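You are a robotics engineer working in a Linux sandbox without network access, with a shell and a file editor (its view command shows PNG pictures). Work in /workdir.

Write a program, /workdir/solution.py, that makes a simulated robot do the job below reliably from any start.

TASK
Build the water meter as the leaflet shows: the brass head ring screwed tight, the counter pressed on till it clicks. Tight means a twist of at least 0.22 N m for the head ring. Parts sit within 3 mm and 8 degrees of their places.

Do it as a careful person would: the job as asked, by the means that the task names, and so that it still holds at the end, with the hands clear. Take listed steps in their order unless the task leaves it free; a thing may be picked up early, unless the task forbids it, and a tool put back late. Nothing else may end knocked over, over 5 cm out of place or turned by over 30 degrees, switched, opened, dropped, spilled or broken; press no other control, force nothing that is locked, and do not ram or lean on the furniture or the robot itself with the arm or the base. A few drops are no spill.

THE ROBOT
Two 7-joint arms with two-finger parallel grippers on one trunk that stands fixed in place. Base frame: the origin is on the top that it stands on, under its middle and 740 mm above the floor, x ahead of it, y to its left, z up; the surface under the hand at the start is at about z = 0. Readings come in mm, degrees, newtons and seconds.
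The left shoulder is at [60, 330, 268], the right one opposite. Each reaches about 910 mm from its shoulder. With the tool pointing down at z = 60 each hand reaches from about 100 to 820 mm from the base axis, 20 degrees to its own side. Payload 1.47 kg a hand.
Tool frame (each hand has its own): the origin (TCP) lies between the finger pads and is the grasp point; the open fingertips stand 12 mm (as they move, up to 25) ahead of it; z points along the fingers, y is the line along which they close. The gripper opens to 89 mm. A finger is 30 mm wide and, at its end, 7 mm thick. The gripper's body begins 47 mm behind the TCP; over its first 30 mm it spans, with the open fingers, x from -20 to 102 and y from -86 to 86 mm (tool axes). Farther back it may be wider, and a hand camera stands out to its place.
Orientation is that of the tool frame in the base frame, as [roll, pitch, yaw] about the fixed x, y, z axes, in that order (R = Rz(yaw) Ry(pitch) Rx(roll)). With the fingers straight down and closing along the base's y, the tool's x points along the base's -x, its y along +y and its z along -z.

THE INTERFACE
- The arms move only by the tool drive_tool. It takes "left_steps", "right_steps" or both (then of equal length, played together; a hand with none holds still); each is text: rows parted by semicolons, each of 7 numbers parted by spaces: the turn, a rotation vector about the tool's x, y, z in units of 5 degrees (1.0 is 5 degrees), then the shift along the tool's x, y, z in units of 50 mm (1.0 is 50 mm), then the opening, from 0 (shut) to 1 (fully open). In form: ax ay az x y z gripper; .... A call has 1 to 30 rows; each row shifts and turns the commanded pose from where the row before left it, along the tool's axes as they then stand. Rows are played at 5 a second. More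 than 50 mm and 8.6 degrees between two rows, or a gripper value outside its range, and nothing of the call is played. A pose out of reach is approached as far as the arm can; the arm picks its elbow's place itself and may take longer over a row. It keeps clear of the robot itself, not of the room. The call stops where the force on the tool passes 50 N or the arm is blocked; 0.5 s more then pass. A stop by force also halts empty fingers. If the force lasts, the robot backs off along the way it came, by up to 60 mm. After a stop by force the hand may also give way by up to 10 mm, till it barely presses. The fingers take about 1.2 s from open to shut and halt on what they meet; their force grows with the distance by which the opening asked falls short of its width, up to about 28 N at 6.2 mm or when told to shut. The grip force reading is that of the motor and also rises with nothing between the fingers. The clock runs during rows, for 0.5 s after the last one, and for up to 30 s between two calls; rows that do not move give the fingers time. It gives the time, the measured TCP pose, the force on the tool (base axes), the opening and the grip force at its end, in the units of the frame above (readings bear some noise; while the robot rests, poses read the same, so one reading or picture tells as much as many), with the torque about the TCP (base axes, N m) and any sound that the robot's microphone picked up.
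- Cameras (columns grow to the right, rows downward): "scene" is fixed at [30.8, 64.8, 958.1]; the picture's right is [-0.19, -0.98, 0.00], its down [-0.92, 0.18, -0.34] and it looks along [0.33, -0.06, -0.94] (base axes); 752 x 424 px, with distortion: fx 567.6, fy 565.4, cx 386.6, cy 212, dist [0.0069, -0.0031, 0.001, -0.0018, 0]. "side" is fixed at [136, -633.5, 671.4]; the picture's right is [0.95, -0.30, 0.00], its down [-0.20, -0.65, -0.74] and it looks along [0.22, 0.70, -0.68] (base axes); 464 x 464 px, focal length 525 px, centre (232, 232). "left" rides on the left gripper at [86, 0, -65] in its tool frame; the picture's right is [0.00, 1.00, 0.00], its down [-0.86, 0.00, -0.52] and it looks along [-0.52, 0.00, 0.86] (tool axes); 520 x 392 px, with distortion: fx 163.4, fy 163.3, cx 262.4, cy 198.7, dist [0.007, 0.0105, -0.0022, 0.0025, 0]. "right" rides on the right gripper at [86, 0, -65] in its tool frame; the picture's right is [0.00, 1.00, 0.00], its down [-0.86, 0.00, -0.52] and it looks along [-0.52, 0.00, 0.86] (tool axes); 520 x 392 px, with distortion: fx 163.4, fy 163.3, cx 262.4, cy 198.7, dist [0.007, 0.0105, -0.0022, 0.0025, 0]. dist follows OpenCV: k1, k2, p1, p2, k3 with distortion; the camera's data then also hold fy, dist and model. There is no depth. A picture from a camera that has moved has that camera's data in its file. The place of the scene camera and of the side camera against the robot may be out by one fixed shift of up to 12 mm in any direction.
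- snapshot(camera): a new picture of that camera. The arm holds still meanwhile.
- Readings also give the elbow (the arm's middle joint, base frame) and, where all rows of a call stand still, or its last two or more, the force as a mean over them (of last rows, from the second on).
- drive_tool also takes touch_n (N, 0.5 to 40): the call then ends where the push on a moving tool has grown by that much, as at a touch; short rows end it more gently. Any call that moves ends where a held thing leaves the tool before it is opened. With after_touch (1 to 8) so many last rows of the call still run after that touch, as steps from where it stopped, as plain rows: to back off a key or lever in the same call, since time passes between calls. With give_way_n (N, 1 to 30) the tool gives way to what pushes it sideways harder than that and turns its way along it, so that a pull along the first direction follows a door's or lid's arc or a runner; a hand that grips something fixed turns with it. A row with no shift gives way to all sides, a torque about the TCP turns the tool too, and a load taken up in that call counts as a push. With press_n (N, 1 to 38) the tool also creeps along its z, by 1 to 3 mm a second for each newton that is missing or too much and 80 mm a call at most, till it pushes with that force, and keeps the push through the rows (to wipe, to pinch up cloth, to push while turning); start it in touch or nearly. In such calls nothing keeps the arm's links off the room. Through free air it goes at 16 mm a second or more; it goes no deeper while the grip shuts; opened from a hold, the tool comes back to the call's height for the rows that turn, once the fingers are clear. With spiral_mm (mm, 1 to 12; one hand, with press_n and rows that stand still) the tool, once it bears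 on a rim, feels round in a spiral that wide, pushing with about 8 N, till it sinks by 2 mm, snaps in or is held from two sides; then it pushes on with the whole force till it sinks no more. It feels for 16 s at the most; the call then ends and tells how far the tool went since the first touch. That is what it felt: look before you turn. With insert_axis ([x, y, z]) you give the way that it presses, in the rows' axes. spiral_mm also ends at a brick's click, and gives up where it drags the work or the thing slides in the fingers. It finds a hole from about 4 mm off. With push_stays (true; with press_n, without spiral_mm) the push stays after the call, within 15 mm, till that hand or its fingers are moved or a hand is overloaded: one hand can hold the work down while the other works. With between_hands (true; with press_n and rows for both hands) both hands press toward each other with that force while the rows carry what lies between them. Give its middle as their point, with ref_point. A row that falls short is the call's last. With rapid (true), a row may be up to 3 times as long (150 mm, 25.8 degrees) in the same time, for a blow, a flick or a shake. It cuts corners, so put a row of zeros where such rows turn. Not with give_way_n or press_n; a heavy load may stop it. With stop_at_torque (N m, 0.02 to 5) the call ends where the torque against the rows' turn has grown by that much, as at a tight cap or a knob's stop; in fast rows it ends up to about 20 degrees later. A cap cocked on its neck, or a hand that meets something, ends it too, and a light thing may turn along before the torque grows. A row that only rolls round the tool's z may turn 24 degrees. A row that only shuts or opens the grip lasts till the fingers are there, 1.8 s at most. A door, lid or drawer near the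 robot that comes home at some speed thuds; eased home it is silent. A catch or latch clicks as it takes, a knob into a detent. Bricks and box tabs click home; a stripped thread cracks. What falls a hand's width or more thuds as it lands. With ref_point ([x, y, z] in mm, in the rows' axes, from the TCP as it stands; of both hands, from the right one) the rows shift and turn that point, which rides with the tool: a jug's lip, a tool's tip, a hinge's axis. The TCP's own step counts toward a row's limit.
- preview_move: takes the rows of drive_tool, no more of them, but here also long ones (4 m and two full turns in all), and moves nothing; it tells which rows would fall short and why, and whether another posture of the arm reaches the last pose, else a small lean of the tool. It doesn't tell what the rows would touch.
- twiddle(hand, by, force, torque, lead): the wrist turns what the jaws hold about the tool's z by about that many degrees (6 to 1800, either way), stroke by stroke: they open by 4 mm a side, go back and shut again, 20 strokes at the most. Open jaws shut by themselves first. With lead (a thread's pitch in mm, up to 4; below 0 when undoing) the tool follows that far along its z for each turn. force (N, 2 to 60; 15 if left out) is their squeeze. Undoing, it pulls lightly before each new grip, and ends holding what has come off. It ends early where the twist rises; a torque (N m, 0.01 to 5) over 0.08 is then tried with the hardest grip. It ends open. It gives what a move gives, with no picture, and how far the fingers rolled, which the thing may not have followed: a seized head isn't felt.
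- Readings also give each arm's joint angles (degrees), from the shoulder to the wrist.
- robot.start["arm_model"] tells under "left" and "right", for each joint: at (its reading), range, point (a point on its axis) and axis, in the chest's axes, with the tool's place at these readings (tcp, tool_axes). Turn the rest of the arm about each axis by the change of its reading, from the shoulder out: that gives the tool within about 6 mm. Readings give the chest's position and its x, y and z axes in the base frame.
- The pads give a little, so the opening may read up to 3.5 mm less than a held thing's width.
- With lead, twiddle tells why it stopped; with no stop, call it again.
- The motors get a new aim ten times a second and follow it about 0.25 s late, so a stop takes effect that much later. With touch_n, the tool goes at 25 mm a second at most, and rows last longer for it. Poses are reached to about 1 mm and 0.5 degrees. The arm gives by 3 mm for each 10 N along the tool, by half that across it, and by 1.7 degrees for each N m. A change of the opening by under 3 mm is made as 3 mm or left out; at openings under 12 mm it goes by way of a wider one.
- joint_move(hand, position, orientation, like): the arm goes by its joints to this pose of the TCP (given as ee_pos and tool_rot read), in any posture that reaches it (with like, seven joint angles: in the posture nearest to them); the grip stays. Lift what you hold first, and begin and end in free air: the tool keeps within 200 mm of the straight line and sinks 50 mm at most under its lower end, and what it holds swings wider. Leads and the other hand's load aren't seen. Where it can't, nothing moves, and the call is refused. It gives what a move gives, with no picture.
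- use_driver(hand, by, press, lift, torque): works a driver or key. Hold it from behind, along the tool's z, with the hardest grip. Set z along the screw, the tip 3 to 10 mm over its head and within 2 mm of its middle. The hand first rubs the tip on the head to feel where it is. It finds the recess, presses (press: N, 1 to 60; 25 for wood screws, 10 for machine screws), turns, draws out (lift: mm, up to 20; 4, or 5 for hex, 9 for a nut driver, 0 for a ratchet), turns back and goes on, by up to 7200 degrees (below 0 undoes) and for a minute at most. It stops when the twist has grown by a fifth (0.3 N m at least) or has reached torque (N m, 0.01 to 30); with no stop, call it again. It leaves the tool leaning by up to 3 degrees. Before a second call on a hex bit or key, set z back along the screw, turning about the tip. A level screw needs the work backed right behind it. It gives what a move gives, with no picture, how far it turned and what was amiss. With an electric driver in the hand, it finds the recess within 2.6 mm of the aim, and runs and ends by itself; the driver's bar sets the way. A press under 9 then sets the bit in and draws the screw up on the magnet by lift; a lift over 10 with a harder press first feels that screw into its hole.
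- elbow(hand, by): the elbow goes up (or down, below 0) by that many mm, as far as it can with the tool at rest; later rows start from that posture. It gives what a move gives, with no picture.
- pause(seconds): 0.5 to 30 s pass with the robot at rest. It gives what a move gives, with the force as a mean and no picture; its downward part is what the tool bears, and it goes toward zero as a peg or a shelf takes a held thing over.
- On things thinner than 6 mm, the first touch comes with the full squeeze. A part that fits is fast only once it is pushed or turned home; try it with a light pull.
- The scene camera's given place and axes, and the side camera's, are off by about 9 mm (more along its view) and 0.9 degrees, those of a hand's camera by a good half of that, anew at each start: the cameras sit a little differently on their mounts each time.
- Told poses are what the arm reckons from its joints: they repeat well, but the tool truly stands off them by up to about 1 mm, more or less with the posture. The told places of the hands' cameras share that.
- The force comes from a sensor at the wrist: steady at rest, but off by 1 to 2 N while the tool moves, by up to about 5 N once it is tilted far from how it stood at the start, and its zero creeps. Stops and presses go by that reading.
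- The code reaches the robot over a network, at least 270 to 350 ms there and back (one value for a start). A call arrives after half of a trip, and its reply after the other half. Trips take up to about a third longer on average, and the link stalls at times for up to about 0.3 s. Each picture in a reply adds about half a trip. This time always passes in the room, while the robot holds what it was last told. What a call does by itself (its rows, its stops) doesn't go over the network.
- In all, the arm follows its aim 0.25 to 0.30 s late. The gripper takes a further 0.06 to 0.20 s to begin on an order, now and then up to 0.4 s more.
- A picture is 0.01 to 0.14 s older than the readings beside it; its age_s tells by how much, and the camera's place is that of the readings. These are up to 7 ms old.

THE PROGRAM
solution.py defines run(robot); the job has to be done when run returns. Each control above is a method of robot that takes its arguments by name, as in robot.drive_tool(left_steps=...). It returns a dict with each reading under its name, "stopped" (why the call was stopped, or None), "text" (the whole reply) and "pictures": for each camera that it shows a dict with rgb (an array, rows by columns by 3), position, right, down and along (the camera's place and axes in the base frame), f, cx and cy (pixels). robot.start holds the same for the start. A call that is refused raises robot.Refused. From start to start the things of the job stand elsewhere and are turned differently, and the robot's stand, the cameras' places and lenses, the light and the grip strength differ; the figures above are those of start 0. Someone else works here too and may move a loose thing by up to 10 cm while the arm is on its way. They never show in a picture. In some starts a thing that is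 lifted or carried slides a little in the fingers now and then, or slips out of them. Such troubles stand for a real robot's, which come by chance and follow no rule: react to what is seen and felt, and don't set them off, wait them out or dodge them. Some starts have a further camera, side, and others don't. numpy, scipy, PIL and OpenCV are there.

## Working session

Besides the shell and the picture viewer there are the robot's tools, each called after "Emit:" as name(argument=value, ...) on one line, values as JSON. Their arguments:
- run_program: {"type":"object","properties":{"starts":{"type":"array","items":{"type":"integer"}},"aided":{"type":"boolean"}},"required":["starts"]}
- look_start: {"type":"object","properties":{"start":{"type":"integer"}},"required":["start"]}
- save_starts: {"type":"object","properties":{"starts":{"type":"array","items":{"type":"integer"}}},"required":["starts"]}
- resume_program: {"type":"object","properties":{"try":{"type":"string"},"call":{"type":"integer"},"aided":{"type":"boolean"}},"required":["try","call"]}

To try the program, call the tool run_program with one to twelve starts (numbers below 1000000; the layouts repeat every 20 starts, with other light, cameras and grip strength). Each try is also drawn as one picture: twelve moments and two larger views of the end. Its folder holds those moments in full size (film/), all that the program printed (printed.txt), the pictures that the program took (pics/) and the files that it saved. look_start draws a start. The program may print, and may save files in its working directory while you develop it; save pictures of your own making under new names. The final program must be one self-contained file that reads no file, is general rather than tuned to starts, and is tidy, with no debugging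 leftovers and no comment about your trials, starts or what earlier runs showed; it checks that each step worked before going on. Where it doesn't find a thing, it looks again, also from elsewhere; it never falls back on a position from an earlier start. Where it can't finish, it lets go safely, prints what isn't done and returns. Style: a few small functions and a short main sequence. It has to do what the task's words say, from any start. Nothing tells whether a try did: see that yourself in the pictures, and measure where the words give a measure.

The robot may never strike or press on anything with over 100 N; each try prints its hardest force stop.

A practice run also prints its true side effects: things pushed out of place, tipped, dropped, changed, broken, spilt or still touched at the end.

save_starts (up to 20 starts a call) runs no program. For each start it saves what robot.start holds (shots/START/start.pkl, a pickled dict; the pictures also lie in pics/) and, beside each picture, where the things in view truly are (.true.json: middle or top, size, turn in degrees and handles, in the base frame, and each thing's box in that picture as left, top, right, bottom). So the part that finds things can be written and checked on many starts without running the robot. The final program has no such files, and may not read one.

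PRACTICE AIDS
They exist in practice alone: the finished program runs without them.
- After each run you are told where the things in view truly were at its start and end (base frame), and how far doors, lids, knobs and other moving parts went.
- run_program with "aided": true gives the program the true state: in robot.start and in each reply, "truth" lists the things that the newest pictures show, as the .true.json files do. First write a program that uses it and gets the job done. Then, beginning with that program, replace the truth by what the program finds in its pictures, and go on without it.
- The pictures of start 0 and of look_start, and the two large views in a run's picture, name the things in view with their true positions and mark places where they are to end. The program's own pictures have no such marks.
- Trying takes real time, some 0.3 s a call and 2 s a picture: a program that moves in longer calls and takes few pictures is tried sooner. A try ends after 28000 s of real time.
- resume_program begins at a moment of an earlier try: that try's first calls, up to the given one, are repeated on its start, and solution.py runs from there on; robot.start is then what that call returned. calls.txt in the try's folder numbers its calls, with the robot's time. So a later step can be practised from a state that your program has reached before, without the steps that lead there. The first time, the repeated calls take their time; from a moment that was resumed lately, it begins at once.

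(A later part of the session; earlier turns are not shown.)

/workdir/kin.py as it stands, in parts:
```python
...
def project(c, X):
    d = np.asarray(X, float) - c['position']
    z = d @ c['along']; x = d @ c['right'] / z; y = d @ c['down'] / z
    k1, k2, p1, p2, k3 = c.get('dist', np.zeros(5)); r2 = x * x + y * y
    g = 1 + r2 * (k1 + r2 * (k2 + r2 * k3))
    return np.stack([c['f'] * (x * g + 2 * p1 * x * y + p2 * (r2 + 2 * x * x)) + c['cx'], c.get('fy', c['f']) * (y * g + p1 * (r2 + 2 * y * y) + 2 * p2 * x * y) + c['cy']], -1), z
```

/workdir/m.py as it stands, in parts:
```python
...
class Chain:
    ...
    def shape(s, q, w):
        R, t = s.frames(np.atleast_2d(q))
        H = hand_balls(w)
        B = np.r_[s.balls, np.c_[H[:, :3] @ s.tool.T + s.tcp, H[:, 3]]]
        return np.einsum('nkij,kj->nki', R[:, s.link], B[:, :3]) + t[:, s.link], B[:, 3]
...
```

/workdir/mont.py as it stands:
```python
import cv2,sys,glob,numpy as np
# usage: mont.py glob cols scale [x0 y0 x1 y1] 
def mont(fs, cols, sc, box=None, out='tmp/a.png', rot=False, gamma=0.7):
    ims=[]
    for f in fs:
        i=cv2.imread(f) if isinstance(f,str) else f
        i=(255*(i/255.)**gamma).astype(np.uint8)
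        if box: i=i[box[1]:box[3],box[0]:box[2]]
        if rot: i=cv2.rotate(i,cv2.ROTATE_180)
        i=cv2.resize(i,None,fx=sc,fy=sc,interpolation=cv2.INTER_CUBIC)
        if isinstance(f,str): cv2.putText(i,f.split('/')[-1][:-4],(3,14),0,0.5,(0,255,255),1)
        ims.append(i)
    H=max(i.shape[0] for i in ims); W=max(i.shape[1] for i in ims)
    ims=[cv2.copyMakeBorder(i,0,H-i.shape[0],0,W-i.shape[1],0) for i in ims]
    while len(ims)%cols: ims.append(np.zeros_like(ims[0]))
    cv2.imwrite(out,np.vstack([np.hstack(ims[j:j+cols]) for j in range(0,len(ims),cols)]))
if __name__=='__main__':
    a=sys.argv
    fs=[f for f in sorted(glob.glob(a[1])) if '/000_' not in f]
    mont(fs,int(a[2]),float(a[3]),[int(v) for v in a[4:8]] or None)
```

Emit:
resume_program(try="runs/022_start11", call=140, aided=true)

```text
start 11: the program ran to its end; ended at 305 s after 24 calls; force stops 0; side effects: wm counter is still touched; picture: runs/023_start11/film.png
truly, at the start (base frame, mm): water meter body middle [290.0, 9.0, 22.0], turned -165.0 degrees; strainer basket middle [250.0, 194.0, 22.0], turned 69.0 degrees; measuring chamber middle [345.0, 324.0, 26.0], turned -100.0 degrees; impeller middle [204.0, 234.0, 29.0], turned -10.0 degrees; chamber cover middle [329.0, 180.0, 18.0], turned -94.0 degrees; sealing ring middle [240.0, -321.0, 9.0], turned -76.0 degrees; head ring middle [385.0, -365.0, 22.0], turned 18.0 degrees; counter middle [363.0, -234.0, 17.0], turned -63.0 degrees; water meter leaflet middle [579.0, 24.0, 133.0], turned -90.0 degrees; meter insert tray middle [293.0, 238.0, 6.0], turned -94.0 degrees; meter head tray middle [302.0, -296.0, 6.0], turned -78.0 degrees
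truly, at the end (base frame, mm): water meter body middle [290.0, 9.0, 22.0], turned -165.0 degrees; head ring middle [290.0, 9.0, 54.0], turned 87.0 degrees; counter middle [290.0, 9.0, 83.0], turned -3.0 degrees; meter insert tray middle [293.0, 238.0, 6.0], turned -94.0 degrees; water meter leaflet middle [579.0, 24.0, 133.0], turned -90.0 degrees; meter head tray middle [302.0, -296.0, 6.0], turned -78.0 degrees
.5 -0.2  0.6] T [ 0.   -0.06  0.01] w 42.9 q [ 18  34  53 106 147 -56  26] stop stopped in row 13 (right hand): the force on the tool change t 285.6
["stopped in row 13 (right hand): the force on the tool changed by as much as was asked; the commanded pose now lies on the row's line, as far along as the tool got"]
   TRUE counter [290.0, 9.0, 85.0] tilt 0 yaw -3.0 [73.0, 97.0] [43.0, 43.0, 24.0]
press 8 p [290.    9.2 108.1] F [-1.2 -1.8  7.2] T [-0.05 -0.03  0.02] w 42.9 q [ 18  34  53 106 147 -56  26] stop  t 288.6
[] ['stopped', 'text', 'clock', 'truth', 'pictures']
   TRUE counter [290.0, 9.0, 84.0] tilt 0 yaw -3.0 [72.0, 96.0] [43.0, 43.0, 24.0]
   TRUE head ring [290.0, 9.0, 54.0] tilt 0 yaw 87.0 [37.0, 71.0] [55.0, 55.0, 34.0]
   TRUE chamber cover unseen
press 14 p [289.9   9.2 108. ] F [-1.9 -3.4 13.8] T [-0.09 -0.01  0.02] w 42.9 q [ 18  34  53 106 147 -56  26] stop  t 291.5
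[] ['stopped', 'text', 'clock', 'truth', 'pictures']
   TRUE counter [290.0, 9.0, 84.0] tilt 0 yaw -3.0 [72.0, 96.0] [43.0, 43.0, 24.0]
   TRUE head ring [290.0, 9.0, 54.0] tilt 0 yaw 87.0 [37.0, 71.0] [55.0, 55.0, 34.0]
   TRUE chamber cover unseen
press 20 p [289.8   8.9 107.2] F [-2.6 -5.3 20.9] T [-0.12  0.06  0.01] w 42.9 q [ 18  34  53 106 147 -56  26] stop  t 294.5
['heard: snap'] ['stopped', 'text', 'clock', 'heard', 'truth', 'pictures']
   TRUE counter [290.0, 9.0, 83.0] tilt 0 yaw -3.0 [71.0, 95.0] [43.0, 43.0, 24.0]
   TRUE head ring [290.0, 9.0, 54.0] tilt 0 yaw 87.0 [37.0, 71.0] [55.0, 55.0, 34.0]
   TRUE chamber cover unseen
press 28 p [289.8   8.9 107.1] F [-3.5 -6.9 27.6] T [-0.15  0.02 -0.03] w 42.9 q [ 18  34  53 107 147 -56  26] stop  t 297.4
[] ['stopped', 'text', 'clock', 'truth', 'pictures']
   TRUE counter [290.0, 9.0, 83.0] tilt 0 yaw -3.0 [71.0, 95.0] [43.0, 43.0, 24.0]
   TRUE head ring [290.0, 9.0, 54.0] tilt 0 yaw 87.0 [37.0, 71.0] [55.0, 55.0, 34.0]
   TRUE chamber cover unseen
press 36 p [289.9   9.1 106.4] F [-4.3 -8.8 34.3] T [-0.18  0.08 -0.04] w 42.9 q [ 18  34  53 106 147 -56  26] stop  t 300.3
[] ['stopped', 'text', 'clock', 'truth', 'pictures']
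   TRUE counter [290.0, 9.0, 83.0] tilt 0 yaw -3.0 [71.0, 95.0] [43.0, 43.0, 24.0]
   TRUE head ring [290.0, 9.0, 54.0] tilt 0 yaw 87.0 [37.0, 71.0] [55.0, 55.0, 34.0]
   TRUE chamber cover unseen
up p [290.    9.  106.4] F [-1.7 -2.3  9.8] T [-0.09 -0.08 -0.02] w 42.9 q [ 18  34  53 107 147 -56  26] stop  t 304.1
[]
   TRUE counter [290.0, 9.0, 83.0] tilt 0 yaw -3.0 [71.0, 95.0] [43.0, 43.0, 24.0]
```

```bash
cd /workdir && ls runs/004_start0/pics | grep png | tr '\n' ' '; echo; ls runs/006_start11/pics | grep png | tr '\n' ' '; echo; ls runs/003_start0/pics | grep png | tr '\n' ' '; cat runs/004_start0/pics/$(ls runs/004_start0/pics | grep json | tail -1); ls runs/004_start0 runs/003_start0 runs/006_start11; python -c "
from mont import *
mont(['shots/0/pics/000_right.png','shots/3/pics/000_left.png'],1,3,(60,200,460,392),gamma=.5)"
```

```text
000_left.png 000_right.png 000_scene.png 000_side.png 006_left.png 009_left.png 014_left.png 016_left.png 021_left.png 023_left.png 028_left.png 030_left.png 037_right.png 039_right.png 044_right.png 046_right.png 051_right.png 053_right.png 059_right.png 061_right.png 
000_left.png 000_right.png 000_scene.png 000_side.png 011_left.png 015_left.png 019_left.png 020_right.png 024_left.png 025_right.png 029_left.png 030_right.png 037_left.png 041_left.png 045_left.png 046_right.png 050_left.png 051_right.png 055_left.png 056_right.png 063_left.png 067_left.png 071_left.png 072_right.png 076_left.png 077_right.png 081_left.png 082_right.png 089_left.png 093_left.png 096_left.png 097_right.png 101_left.png 102_right.png 105_left.png 106_right.png 
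000_left.png 000_right.png 000_scene.png 000_side.png 004_scene.png 005_side.png 007_left.png 010_left.png 012_left.png 014_left.png 017_left.png 019_left.png 021_left.png 024_left.png 026_left.png 028_left.png {"position": [322.5, -20.8, 134.8], "right": [0.0026, 1.0, -0.0043], "down": [0.8545, -0.0, 0.5194], "along": [0.5193, -0.005, -0.8545], "f": 163.4, "cx": 262.4, "cy": 198.7, "fy": 163.3, "dist": [0.007, 0.0105, -0.0022, 0.0025, 0], "model": "radial", "age_s": 0.03}runs/003_start0:
calls.txt
film
film.png
pics
printed.txt
solution.py

runs/004_start0:
calls.txt
film
film.png
pics
printed.txt
solution.py

runs/006_start11:
calls.txt
film
film.png
pics
printed.txt
solution.py
```

View /workdir/tmp/a.png

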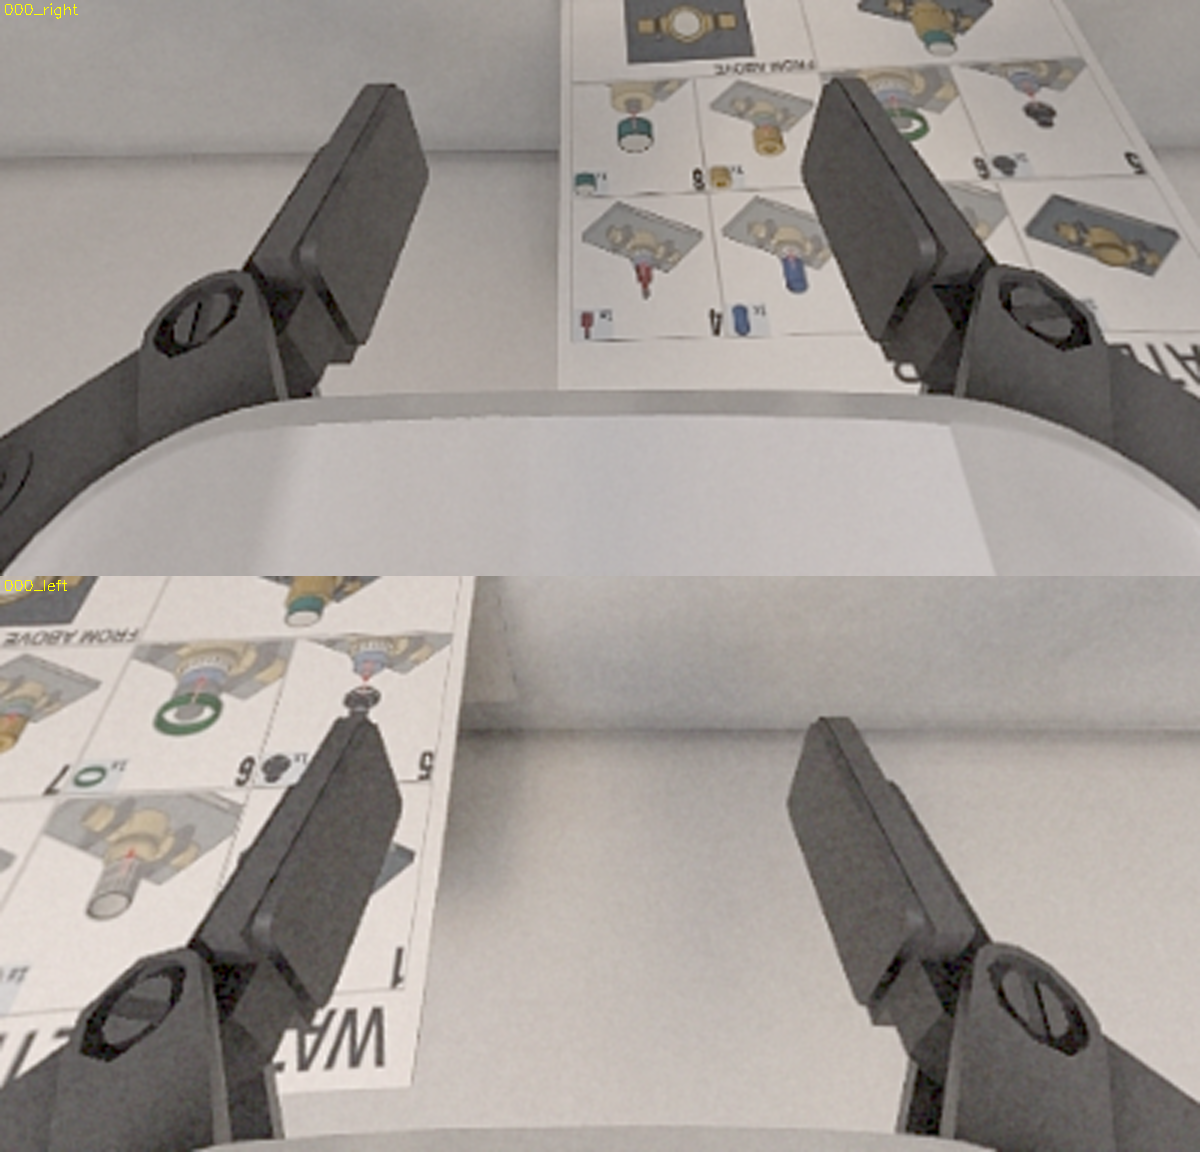

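```bash
cd /workdir && python -c "
from mont import *
import json,numpy as np,cv2
from kin import project
T={t['name']:t for t in json.load(open('shots/0/pics/000_scene.true.json'))['things']}
L=[('006_left','strainer basket'),('009_left','strainer basket'),('014_left','measuring chamber'),('016_left','measuring chamber'),('021_left','impeller'),('023_left','impeller'),('028_left','chamber cover'),('030_left','chamber cover'),('037_right','sealing ring'),('039_right','sealing ring'),('044_right','head ring'),('046_right','head ring'),('051_right','counter'),('053_right','counter'),('059_right','water meter body'),('061_right','water meter body')]
ims=[]
for f,n in L:
    c={k:np.array(v) if isinstance(v,list) else v for k,v in json.load(open(f'runs/004_start0/pics/{f}.json')).items()}
    uv,z=project(c,T[n]['centre']); u,v=uv.astype(int)
    im=cv2.imread(f'runs/004_start0/pics/{f}.png'); ims.append(im[v-45:v+45,u-45:u+45]); print(f,c['position'],c['along'],z)
mont(ims,4,4.5,rot=True)"
```

```text
006_left [ 82.5 192.5 135.5] [ 0.5141 -0.0059 -0.8577] 145.59595000000002
009_left [151.8 192.3 135.4] [ 0.5183  0.0015 -0.8552] 109.65168999999999
014_left [314.1 205.5 135.4] [ 0.5144 -0.0058 -0.8576] 138.5257
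016_left [385. 205. 136.] [ 0.5145 -0.0018 -0.8575] 102.557
021_left [172.5 353.7 135.9] [ 0.5109  0.0015 -0.8597] 140.39373
023_left [243.6 354.4 134.8] [ 5.166e-01 -1.000e-04 -8.563e-01] 102.83372000000001
028_left [272.5 322.8 135.2] [ 5.161e-01 -1.000e-04 -8.565e-01] 145.02443
030_left [343.  323.7 135. ] [ 0.5159 -0.0125 -0.8566] 108.48535
037_right [ 140.5 -329.4  292.6] [ 5.161e-01 -5.000e-04 -8.566e-01] 252.05101000000002
039_right [ 140.5 -329.4  292.6] [ 5.159e-01 -6.000e-04 -8.567e-01] 252.06463000000002
044_right [ 248.  -248.8  135.4] [ 0.5193 -0.0016 -0.8546] 142.09106
046_right [ 317.5 -249.5  135.6] [ 0.5173  0.0029 -0.8558] 106.27308
051_right [ 240.1 -329.7  136.1] [ 0.5148 -0.0012 -0.8573] 146.83971
053_right [ 310.8 -329.1  135.8] [ 0.5153 -0.0009 -0.857 ] 110.15937
059_right [253.3 -19.6 135.2] [ 5.119e-01  1.000e-04 -8.591e-01] 141.63180999999997
061_right [322.5 -20.8 134.8] [ 0.5193 -0.005  -0.8545] 105.47135000000002
```

View /workdir/tmp/a.png

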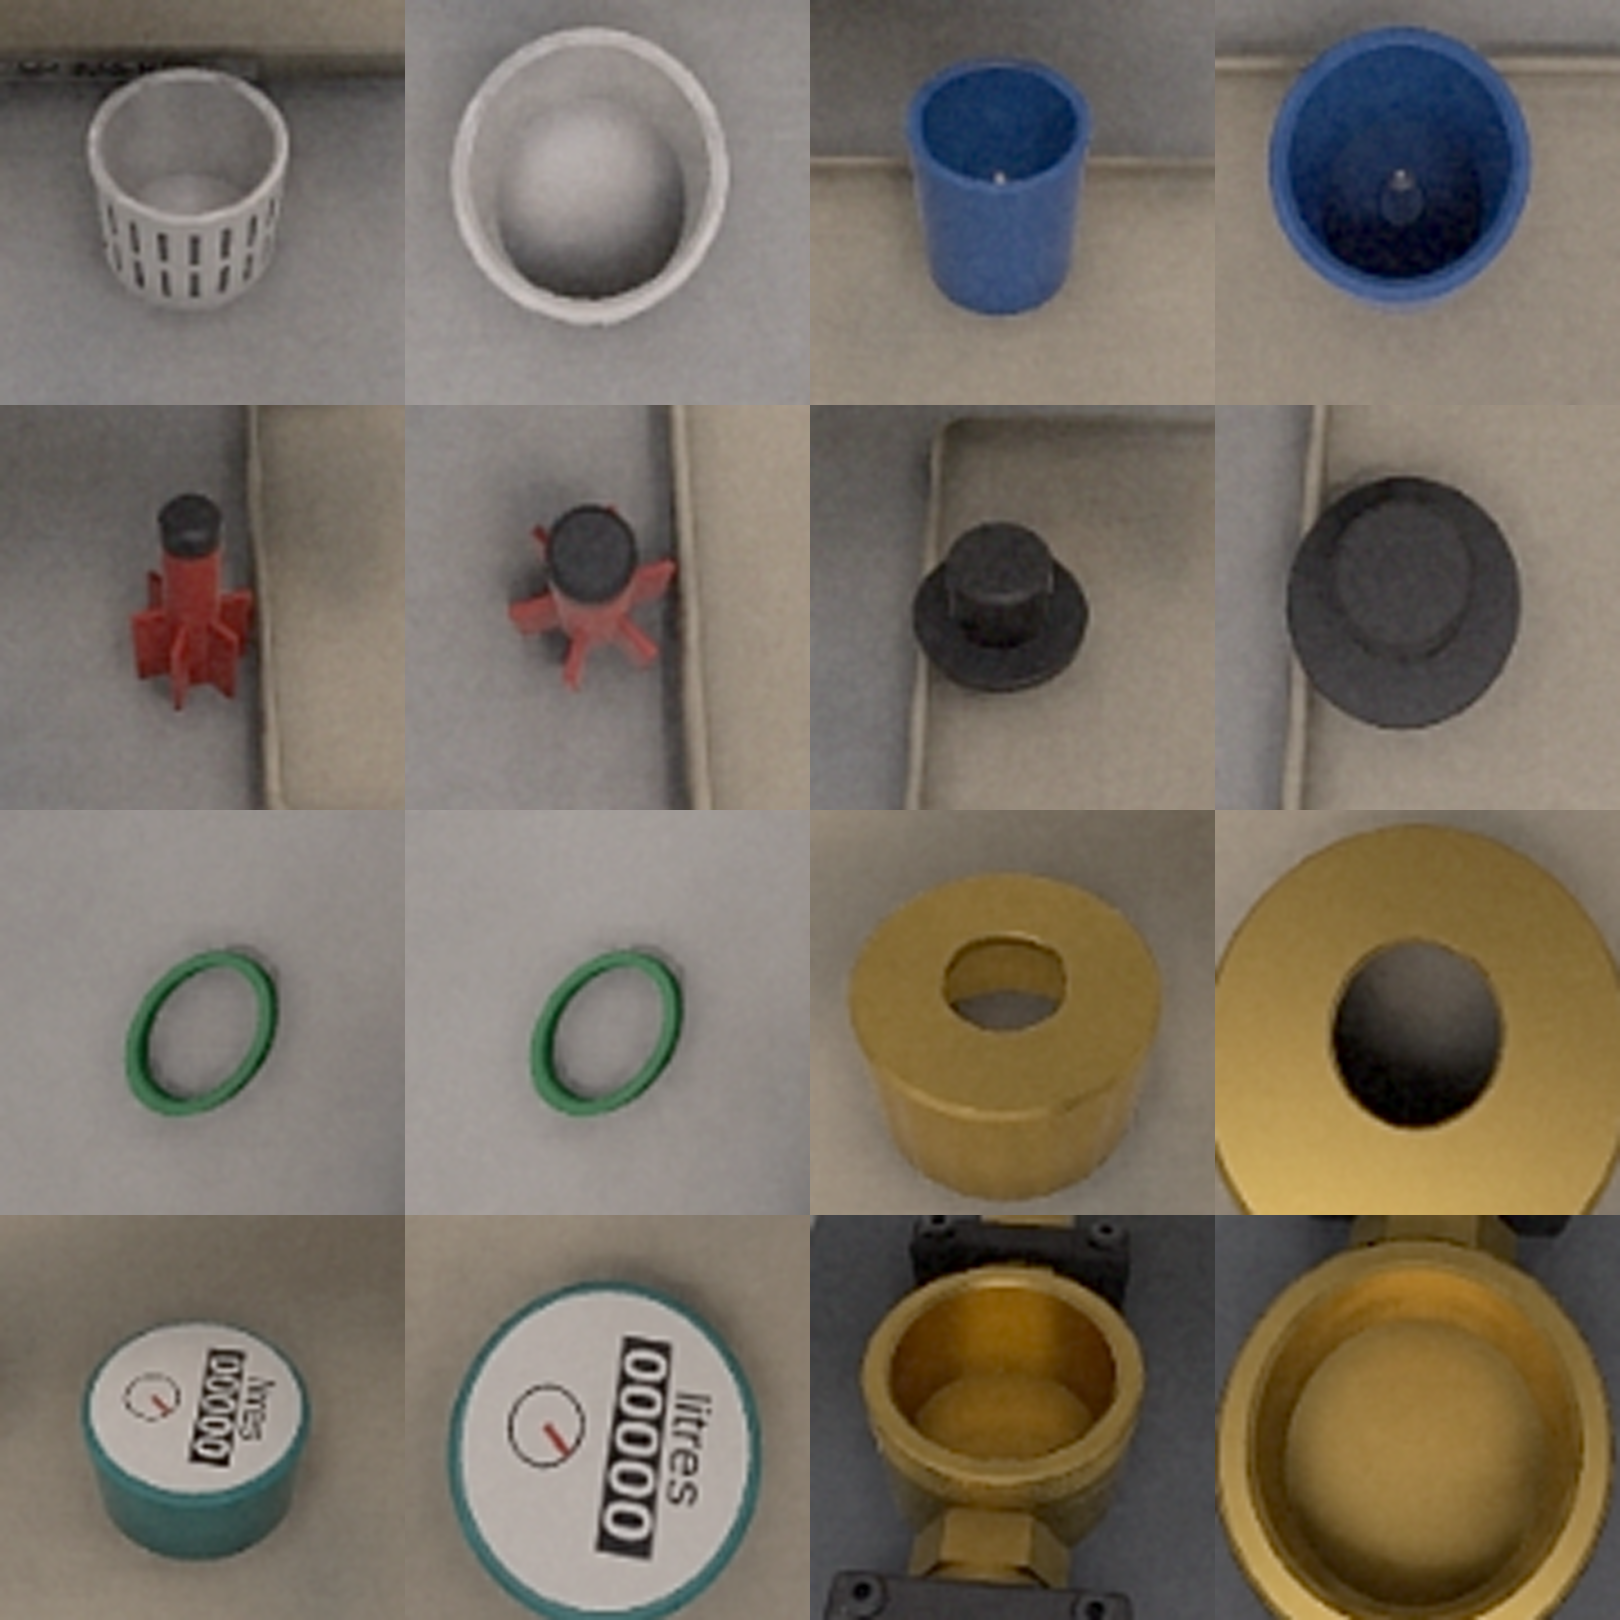

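```bash
cd /workdir && cat > vis0.py <<'EOF'
import numpy as np, cv2, json, glob, pickle
from scipy.spatial.transform import Rotation as Rot
rng = np.random.default_rng(1)
def tip(w):
    return np.sqrt(55 ** 2 - (w / 2 - 8.9) ** 2) - 30.0
def load(f):
    c = json.load(open(f + '.json')); c['rgb'] = cv2.imread(f + '.png')[..., ::-1].copy(); return c
CAM_T = np.array([86., 0, -65]); A_ = np.radians(31.0)
class View:
    def __init__(s, pic, mount=np.zeros(6)):
        R = np.array([pic['right'], pic['down'], pic['along']]).T
        s.t, s.R = pic['position'] + R @ mount[:3], R @ Rot.from_rotvec(mount[3:], degrees=True).as_matrix()
        K = np.array([[pic['f'], 0, pic['cx'] - 0.5], [0, pic.get('fy', pic['f']), pic['cy'] - 0.5], [0, 0, 1]])
        s.K = K * [[2], [2], [1]]
        h, w = pic['rgb'].shape[:2]
        maps = cv2.initUndistortRectifyMap(K, np.array(pic.get('dist', np.zeros(5)), float), None, s.K, (2 * w, 2 * h), cv2.CV_32FC1)
        s.rgb = cv2.GaussianBlur(cv2.remap(np.float32(pic['rgb']), *maps, cv2.INTER_CUBIC, borderMode=cv2.BORDER_REPLICATE), (0, 0), 1.0)
        gx, gy = cv2.Scharr(s.rgb, -1, 1, 0), cv2.Scharr(s.rgb, -1, 0, 1)
        energy = (gx * gx + gy * gy).sum(2)
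        scale = cv2.GaussianBlur(energy, (0, 0), 6) + 6 * np.median(energy)
        field = np.dstack([(gx * gx - gy * gy).sum(2) / scale, (2 * gx * gy).sum(2) / scale])
        s.fields = [cv2.GaussianBlur(field, (0, 0), 3) * 2, field]
    def project(s, X):
        P = (X - s.t) @ (s.K @ s.R.T).T
        return np.float32(P[..., :2] / np.maximum(P[..., 2:], 1))
    def read(s, img, X):
        return cv2.remap(img, s.project(X), None, cv2.INTER_LINEAR)
    def match(s, X, T, sharp):
        uv = s.project(X)
        du, dv = np.moveaxis(s.project(X + T) - uv, -1, 0)
        f = cv2.remap(s.fields[sharp], uv, None, cv2.INTER_LINEAR)
        return ((dv * dv - du * du) * f[..., 0] - 2 * du * dv * f[..., 1]) / (du * du + dv * dv + 1e-6)

def climb(score, spread, n=300, rounds=14):
    mean, cov = np.zeros(len(spread)), np.diag(np.square(spread, dtype=float))
    for k in range(rounds):
        v = rng.multivariate_normal(mean, cov, n * (1 + 2 * (k == 0)))
        s = score(v, k > 3)
        best = v[np.argsort(-s)[:n // 10]]
        mean, cov = best.mean(0), 0.75 * np.cov(best.T) + 0.25 * cov
    return mean, score(mean[None], True)[0]

def line(a, b, step=1.5):
    n = int(np.linalg.norm(np.subtract(b, a)) / step) + 2
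    X = np.linspace(a, b, n)
    return np.c_[X, np.tile((X[1] - X[0]) / np.linalg.norm(X[1] - X[0]), (n, 1))]

def finger_edges(w, g=(15, 15, 7, 0, 0)):
    y, z = w / 2 + g[3], tip(w) + g[4]
    E = np.vstack([line((-g[0] + 3, y, z), (g[1] - 3, y, z)), line((-g[0], y, z - 28), (-g[0], y, z - 3)),
                   line((g[1], y + g[2], z - 2), (g[1], y + g[2], z - 11)), line((g[1], y + 1.5, z), (g[1], y + g[2] - 1.5, z), 0.7)])
    return np.vstack([E, E * [1, -1, 1, 1, -1, 1]])

def tool_of(pic):
    R = np.array([pic['right'], pic['down'], pic['along']]).T
    C = np.array([[0, 1, 0], [-np.cos(A_), 0, -np.sin(A_)], [-np.sin(A_), 0, np.cos(A_)]]).T
    Rt = R @ C.T
    return np.array(pic['position']) - Rt @ CAM_T, Rt

def draw(view, X, box=None, sc=3, gamma=.6):
    im = (255 * (np.clip(view.rgb, 0, 255) / 255) ** gamma).astype(np.uint8)[..., ::-1]
    uv = view.project(X)
    if box is None: box = [int(v) for v in (*(uv.min(0) - 20), *(uv.max(0) + 20))]
    box = [max(b, 0) for b in box]
    im = cv2.resize(im[box[1]:box[3], box[0]:box[2]], None, fx=sc, fy=sc, interpolation=cv2.INTER_CUBIC)
    for u, v in (uv - box[:2] + 0.5) * sc - 0.5: cv2.circle(im, (int(round(u)), int(round(v))), 1, (255, 0, 255), -1)
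    return im
EOF
cat > t6.py <<'EOF'
from vis0 import *
from mont import mont
st=pickle.load(open('shots/0/start.pkl','rb'))
for side in ('left','right'):
    pic=st['pictures'][side]; R=Rot.from_euler('xyz',st[side+'_tool_rot'],degrees=True).as_matrix()
    print(R.T@(np.array(pic['position'])-st[side+'_ee_pos']), R.T@pic['along'], np.degrees(np.arcsin((R.T@pic['along'])[0])))
def calib(pics,ws,g=(15,15,7,0,0)):
    V=[View(p) for p in pics]; E=[]
    for p,w in zip(pics,ws):
        t,R=tool_of(p); e=finger_edges(w,g); E.append((e[:,:3]@R.T+t,e[:,3:]@R.T))
    def score(m,sharp):
        Q=Rot.from_rotvec(m[:,3:],degrees=True).as_matrix(); s=0
        for v,(X,T) in zip(V,E):
            Xc=((X-v.t)@v.R-m[:,None,:3])@Q; Tc=T@v.R@Q
            s=s+v.match(Xc@v.R.T+v.t,Tc@v.R.T,sharp).mean(1)/len(V)
        return s-0.01*((m[:,3:]/0.3)**2).sum(1)
    return climb(score,[4,4,4,.3,.3,.3],rounds=20),E
if __name__=='__main__':
  ims=[];M=[]
  for s in range(20):
    for side in ('left','right'):
        p=load(f'shots/{s}/pics/000_{side}'); (m,q),E=calib([p],[88.7]); M.append(m)
        print(s,side,m.round(2),round(q,2))
        if len(ims)<4: ims.append(draw(View(p,m),E[0][0],sc=4))
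  print(np.mean(M,0),np.std(M,0))
  mont(ims,1,1,gamma=1)
EOF
time python t6.py
```

```text
[ 85.99951995   0.35009793 -65.        ] [-0.51509904 -0.00099902  0.8572    ] -31.00407524879397
[ 87.3017869   -0.94763116 -65.3       ] [-0.51579904 -0.00100024  0.8567    ] -31.050878889699426
0 left [-1.44 -2.3  -1.03  0.02 -0.07 -0.17] 3.8
0 right [-0.11  3.9   0.18 -0.02 -0.36  0.86] 4.18
1 left [-0.61  4.15 -3.67  0.02  0.26  0.26] 3.4
1 right [ 6.34 -1.74 -3.98  0.09 -0.13  0.09] 3.86
2 left [ 4.23  5.34  2.24 -0.07 -0.14 -0.18] 3.69
2 right [-2.89  1.6  14.21 -0.02 -0.18  0.17] 3.39
3 left [ 1.84 -8.11  3.85 -0.2   0.46 -0.1 ] 3.8
3 right [-0.43 -2.49 -2.99 -0.15  0.01  0.25] 4.22
4 left [-1.69 -4.38  2.49  0.06  0.26  0.25] 3.52
4 right [-2.   -7.28 11.69 -0.29 -0.15  0.3 ] 3.52
5 left [ 1.06 -0.83  6.41 -0.13  0.24  0.05] 3.69
5 right [ 1.27 -0.31 -2.99 -0.52  0.23 -0.43] 3.45
6 left [ 1.660e+00 -2.000e+00  1.431e+01  1.000e-02 -5.000e-02  1.500e-01] 3.45
6 right [-6.9   3.04  4.38 -0.15 -0.43 -0.27] 3.43
7 left [ 0.65 -1.95  4.2  -0.27  0.14  0.02] 4.27
7 right [-0.39  0.74 13.65 -0.17 -0.07  0.26] 3.84
8 left [-0.37  1.81 12.13 -0.04 -0.22  0.34] 3.49
8 right [ 2.98 -2.7   1.59 -0.34 -0.01 -0.53] 4.22
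9 left [ 1.02 -1.65  1.11 -0.23  0.25 -0.26] 3.1
9 right [ 2.42 -5.58  2.39  0.05  0.37  0.27] 4.08
10 left [ 4.71 -1.24  0.85 -0.32  0.35  0.13] 4.33
10 right [ 1.28 -2.04  6.85 -0.18 -0.14 -0.55] 4.23
11 left [ 2.840e+00 -1.400e-01  1.374e+01 -5.800e-01  1.000e-02 -2.000e-01] 3.84
11 right [-0.45 -8.04 11.97 -0.16 -0.31 -0.26] 3.65
12 left [-3.22 -2.8   8.4  -0.17  0.15  0.14] 3.75
12 right [ 5.15  1.77  4.14 -0.27 -0.16 -0.18] 3.37
13 left [ 0.79 -2.99  8.5  -0.34  0.16 -0.14] 3.88
13 right [ 1.27  1.67  8.48 -0.1  -0.01 -0.42] 3.31
14 left [ 4.39  1.29 10.3  -0.38  0.28  0.12] 3.86
14 right [ 1.   -0.22  1.43 -0.    0.03 -0.18] 3.3
15 left [ 5.24 -5.53 -1.09 -0.39  0.28 -0.12] 4.09
15 right [-7.17 -2.82 16.13 -0.15 -0.14  0.3 ] 4.17
16 left [ 4.56 -4.68  1.64 -0.01  0.06 -0.01] 3.15
16 right [-0.62 -6.37 -8.14 -0.1   0.09 -0.04] 3.03
17 left [-1.36 -1.95  6.34 -0.21  0.05 -0.05] 4.37
17 right [-2.200e+00 -5.250e+00  1.194e+01  8.000e-02  1.000e-02  5.400e-01] 2.84
18 left [-0.1  -0.04 10.01 -0.05 -0.27 -0.56] 3.88
18 right [-2.21 -4.51  4.08 -0.27  0.03 -0.04] 3.95
19 left [ 3.11  0.46  5.85 -0.15 -0.04 -0.64] 3.39
19 right [ 0.74  2.06  7.05 -0.37  0.09  0.34] 3.27
[ 0.60951585 -1.55230637  5.21600848 -0.1628366   0.02354836 -0.01215013] [2.94791013 3.29477638 5.88168768 0.16130442 0.20622478 0.31552742]
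real	0m6.470s
user	0m6.905s
sys	0m0.147s
```

View /workdir/tmp/a.png

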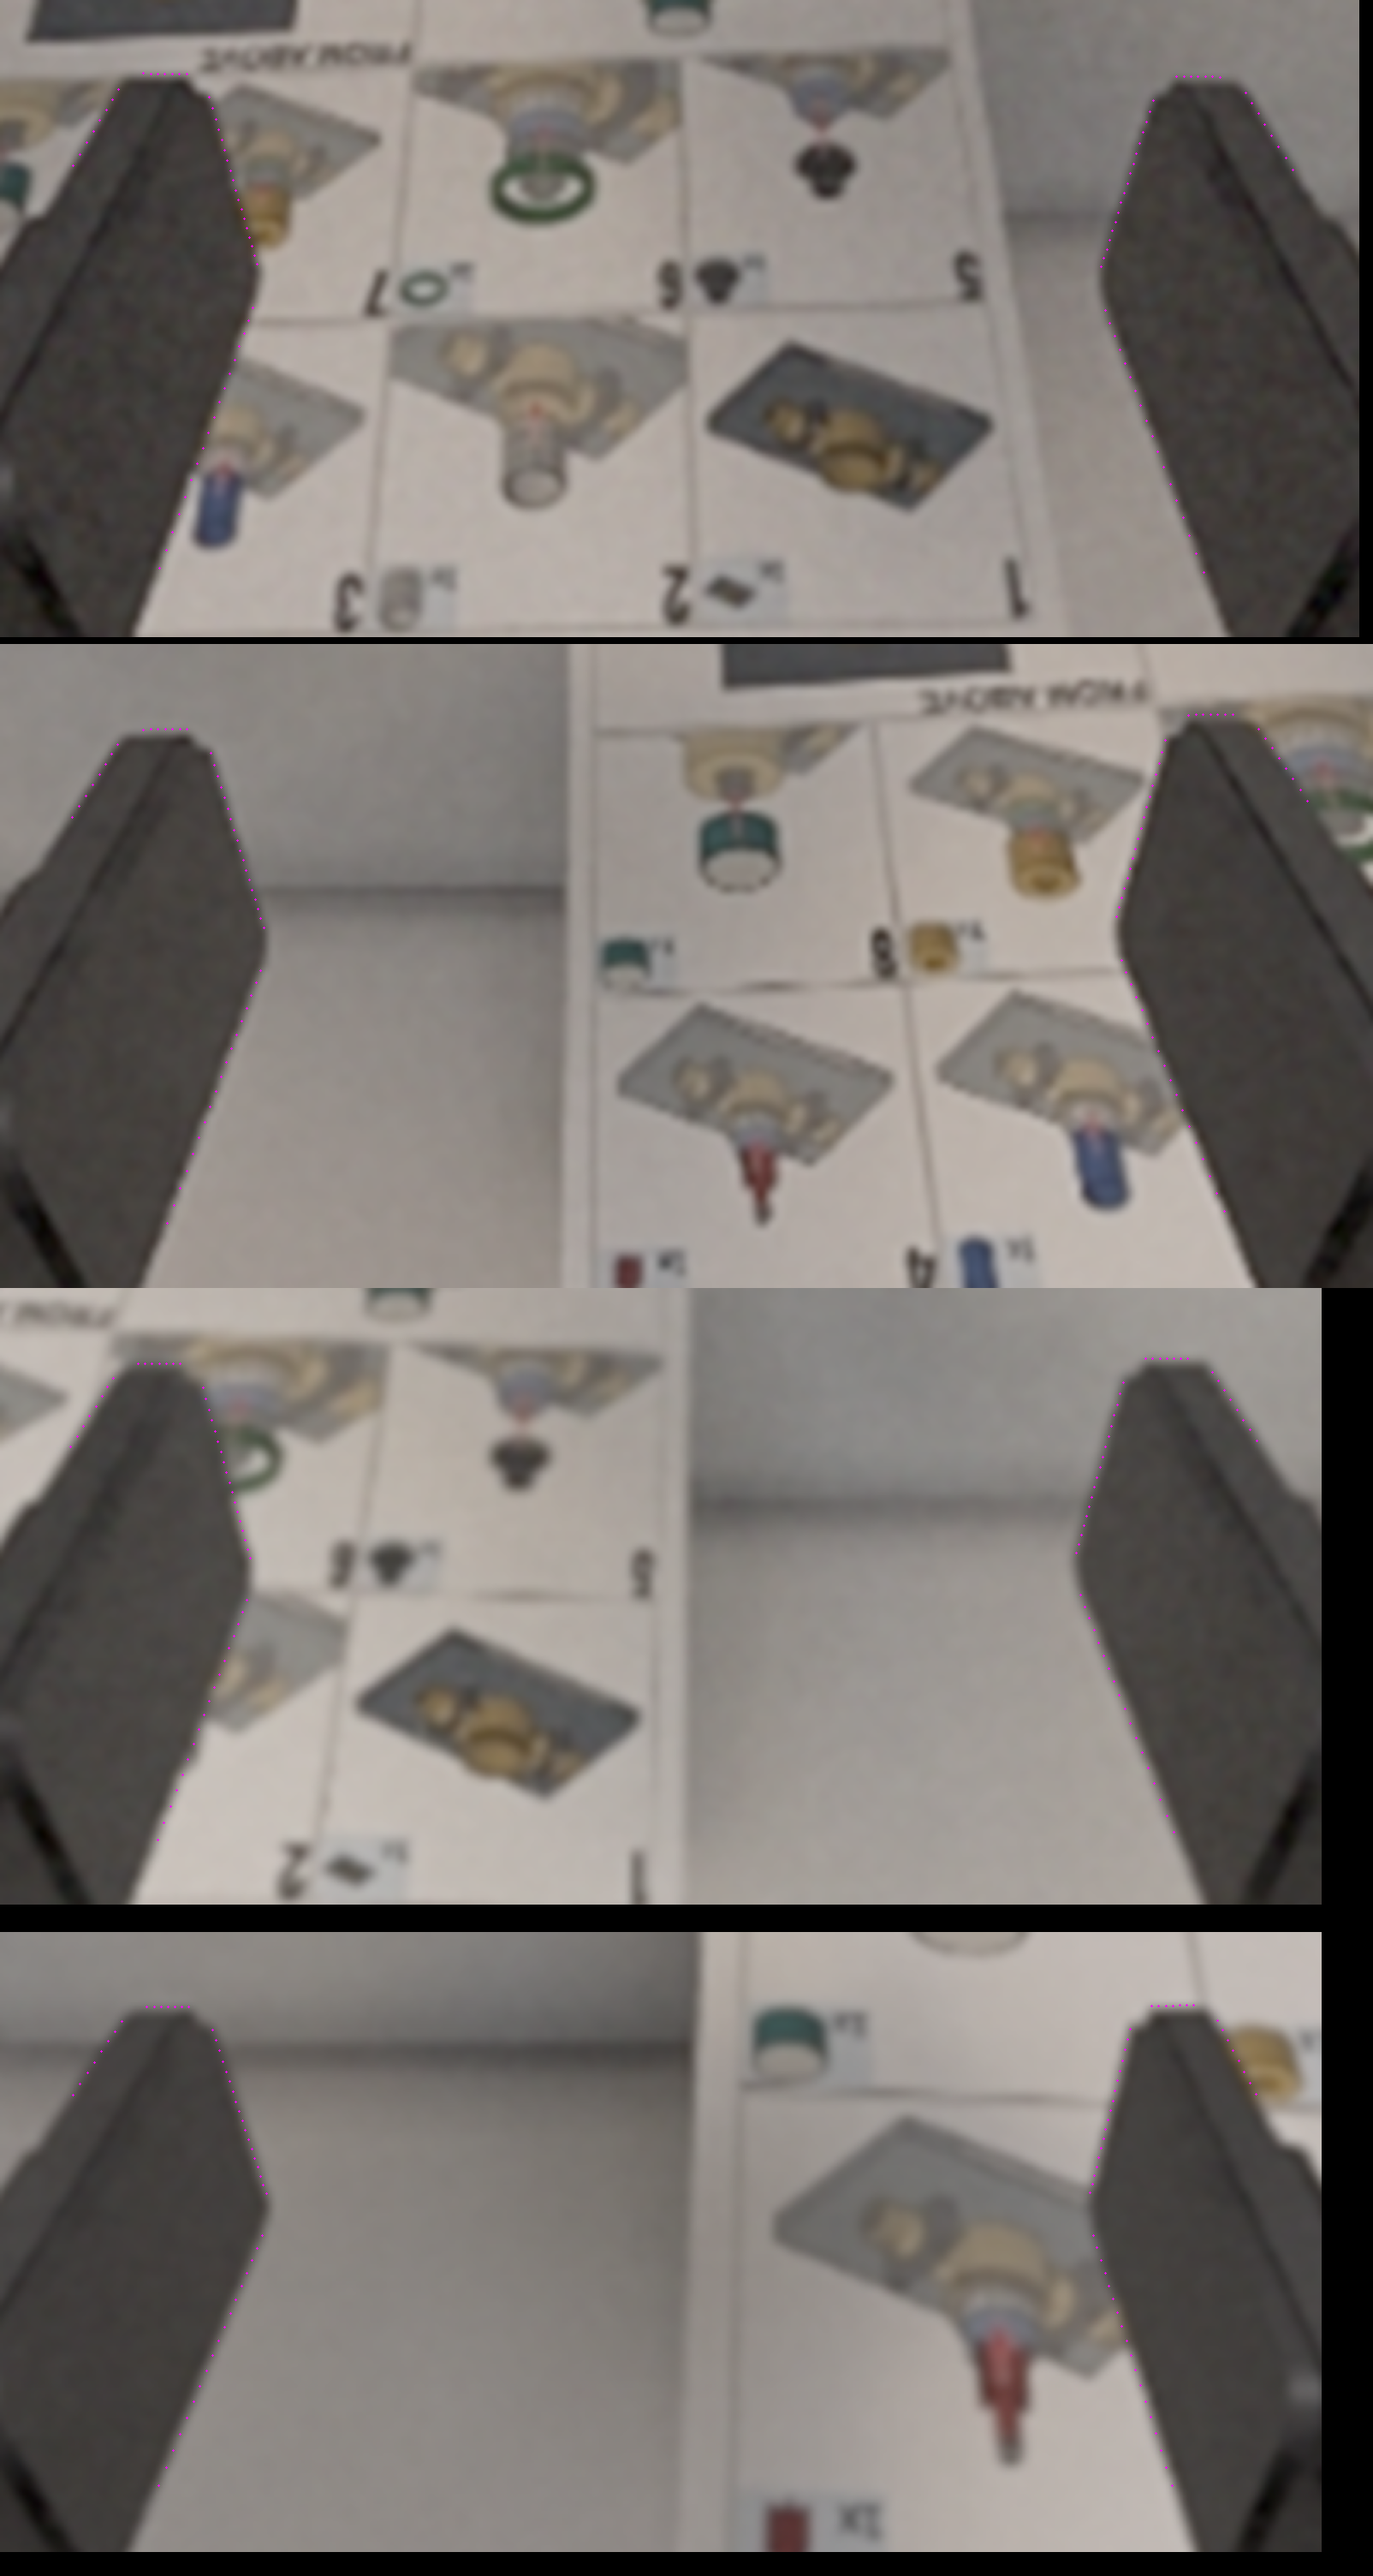

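```bash
cd /workdir && cat > tmp/s.py <<'EOF'
import sys; sys.path.insert(0,'.')
from vis0 import *
np.set_printoptions(suppress=True,precision=2)
for s in range(0,20,2):
  st=pickle.load(open(f'shots/{s}/start.pkl','rb'))
  for side in ('left','right'):
    pic=st['pictures'][side]; R=Rot.from_euler('xyz',st[side+'_tool_rot'],degrees=True).as_matrix()
    t,Rt=tool_of(pic)
    print(s,side,R.T@(np.array(pic['position'])-st[side+'_ee_pos'])-CAM_T, Rot.from_matrix(R.T@Rt).as_rotvec(degrees=True), pic['f'],pic['cx'],pic['cy'],pic['rgb'].shape)
for f in sorted(glob.glob('runs/018_start11/pics/*right.json'))+sorted(glob.glob('runs/023_start11/pics/*right.json')):
    print(f,tool_of(load(f[:-5]))[0])
EOF
python tmp/s.py; grep -v TRUE runs/018_start11/printed.txt | cut -c1-40;grep -v TRUE runs/023_start11/printed.txt | cut -c1-40
```

```text
0 left [-0.    0.35  0.  ] [ 0.07 -0.   -0.01] 163.4 262.4 198.7 (392, 520, 3)
0 right [ 1.3  -0.95 -0.3 ] [ 0.05 -0.05  0.02] 163.4 262.4 198.7 (392, 520, 3)
2 left [ 0.2 -0.3 -0.3] [ 0.03 -0.16 -0.03] 163.4 262.4 198.7 (392, 520, 3)
2 right [ 1.3  -0.01 -0.4 ] [-0.06 -0.17 -0.04] 163.4 262.4 198.7 (392, 520, 3)
4 left [-0.    0.15  0.2 ] [-0.01 -0.17 -0.04] 163.4 262.4 198.7 (392, 520, 3)
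4 right [ 1.2 -0.6 -0.5] [-0.02 -0.18 -0.09] 163.4 262.4 198.7 (392, 520, 3)
6 left [ 0.19 -0.05  0.05] [-0.04 -0.09  0.05] 163.4 262.4 198.7 (392, 520, 3)
6 right [ 0.87  0.67 -0.3 ] [ 0.02 -0.11  0.05] 163.4 262.4 198.7 (392, 520, 3)
8 left [0.6  0.05 0.1 ] [ 0.06 -0.18 -0.  ] 163.4 262.4 198.7 (392, 520, 3)
8 right [-0.6 -0.3 -0.4] [ 0.05 -0.15  0.  ] 163.4 262.4 198.7 (392, 520, 3)
10 left [0.4  0.01 0.3 ] [-0.   -0.14  0.07] 163.4 262.4 198.7 (392, 520, 3)
10 right [ 0.61  0.65 -0.15] [-0.03 -0.16  0.08] 163.4 262.4 198.7 (392, 520, 3)
12 left [0.2 0.1 0.3] [-0.01 -0.18 -0.08] 163.4 262.4 198.7 (392, 520, 3)
12 right [0.9 0.1 0. ] [-0.01 -0.14 -0.06] 163.4 262.4 198.7 (392, 520, 3)
14 left [0.5  0.05 0.1 ] [-0.06 -0.12 -0.14] 163.4 262.4 198.7 (392, 520, 3)
14 right [-0.6   0.13 -0.6 ] [-0.04 -0.1  -0.12] 163.4 262.4 198.7 (392, 520, 3)
16 left [ 0.2  -0.11  0.2 ] [-0.05 -0.16 -0.04] 163.4 262.4 198.7 (392, 520, 3)
16 right [ 0.6  -0.55  0.1 ] [ 0.   -0.16  0.  ] 163.4 262.4 198.7 (392, 520, 3)
18 left [ 0.09  0.4  -0.25] [ 0.   -0.03 -0.06] 163.4 262.4 198.7 (392, 520, 3)
18 right [ 0.5  -1.05 -0.4 ] [ 0.   -0.06 -0.06] 163.4 262.4 198.7 (392, 520, 3)
runs/018_start11/pics/126_right.json [ 239.39 -320.88   48.69]
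runs/018_start11/pics/132_right.json [ 238.94 -321.23   60.85]
runs/018_start11/pics/136_right.json [289.74   8.88 140.48]
runs/018_start11/pics/139_right.json [288.9    9.36 112.33]
runs/018_start11/pics/142_right.json [289.39   9.26 109.35]
runs/018_start11/pics/145_right.json [289.39   9.18 109.35]
runs/018_start11/pics/149_right.json [289.39   9.18 109.35]
runs/023_start11/pics/176_right.json [289.05   8.48  73.76]
runs/023_start11/pics/182_right.json [ 362.01 -234.12   41.25]
runs/023_start11/pics/187_right.json [289.44   8.87 124.49]
runs/023_start11/pics/189_right.json [289.07   9.17 108.71]
runs/023_start11/pics/191_right.json [288.99   9.24 108.6 ]
runs/023_start11/pics/193_right.json [289.02   9.31 108.48]
runs/023_start11/pics/195_right.json [288.95   8.97 107.55]
runs/023_start11/pics/198_right.json [288.83   8.89 107.49]
runs/023_start11/pics/200_right.json [288.96   9.05 106.56]
runs/023_start11/pics/202_right.json [289.07   9.06 106.61]
shut p [ 239.4 -320.9   31.2] F [0.  0.1
up p [ 238.9 -321.2   60.7] F [0.1 0.2 0
over p [290.4   8.9 139.6] F [-0.2 -0.1 
near p [289.7   9.  112. ] F [-0.1  0.2 
touch p [290.    9.3 109.1] F [-0.2  0.1
[]
hover yaw 0 lean 0 room 42 p [ 362.8 -23
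at p [ 363.2 -234.    40.5] F [-0.4  0.1
shut p [ 363.1 -234.    40.8] F [-0.5  0
up p [ 362.7 -233.4  140.9] F [-0.4 -0.2
over p [289.    9.5 140.1] F [-0.3  0.1 
near p [290.6   8.8 124.2] F [-0.3  0.2 
down p [290.    9.  108.2] F [-0.5 -0.2 
["stopped in row 13 (right hand): the fo
press 8 p [290.    9.2 108.1] F [-1.2 -1
[] ['stopped', 'text', 'clock', 'truth',
press 14 p [289.9   9.2 108. ] F [-1.9 -
[] ['stopped', 'text', 'clock', 'truth',
press 20 p [289.8   8.9 107.2] F [-2.6 -
['heard: snap'] ['stopped', 'text', 'clo
press 28 p [289.8   8.9 107.1] F [-3.5 -
[] ['stopped', 'text', 'clock', 'truth',
press 36 p [289.9   9.1 106.4] F [-4.3 -
[] ['stopped', 'text', 'clock', 'truth',
up p [290.    9.  106.4] F [-1.7 -2.3  9
[]
```

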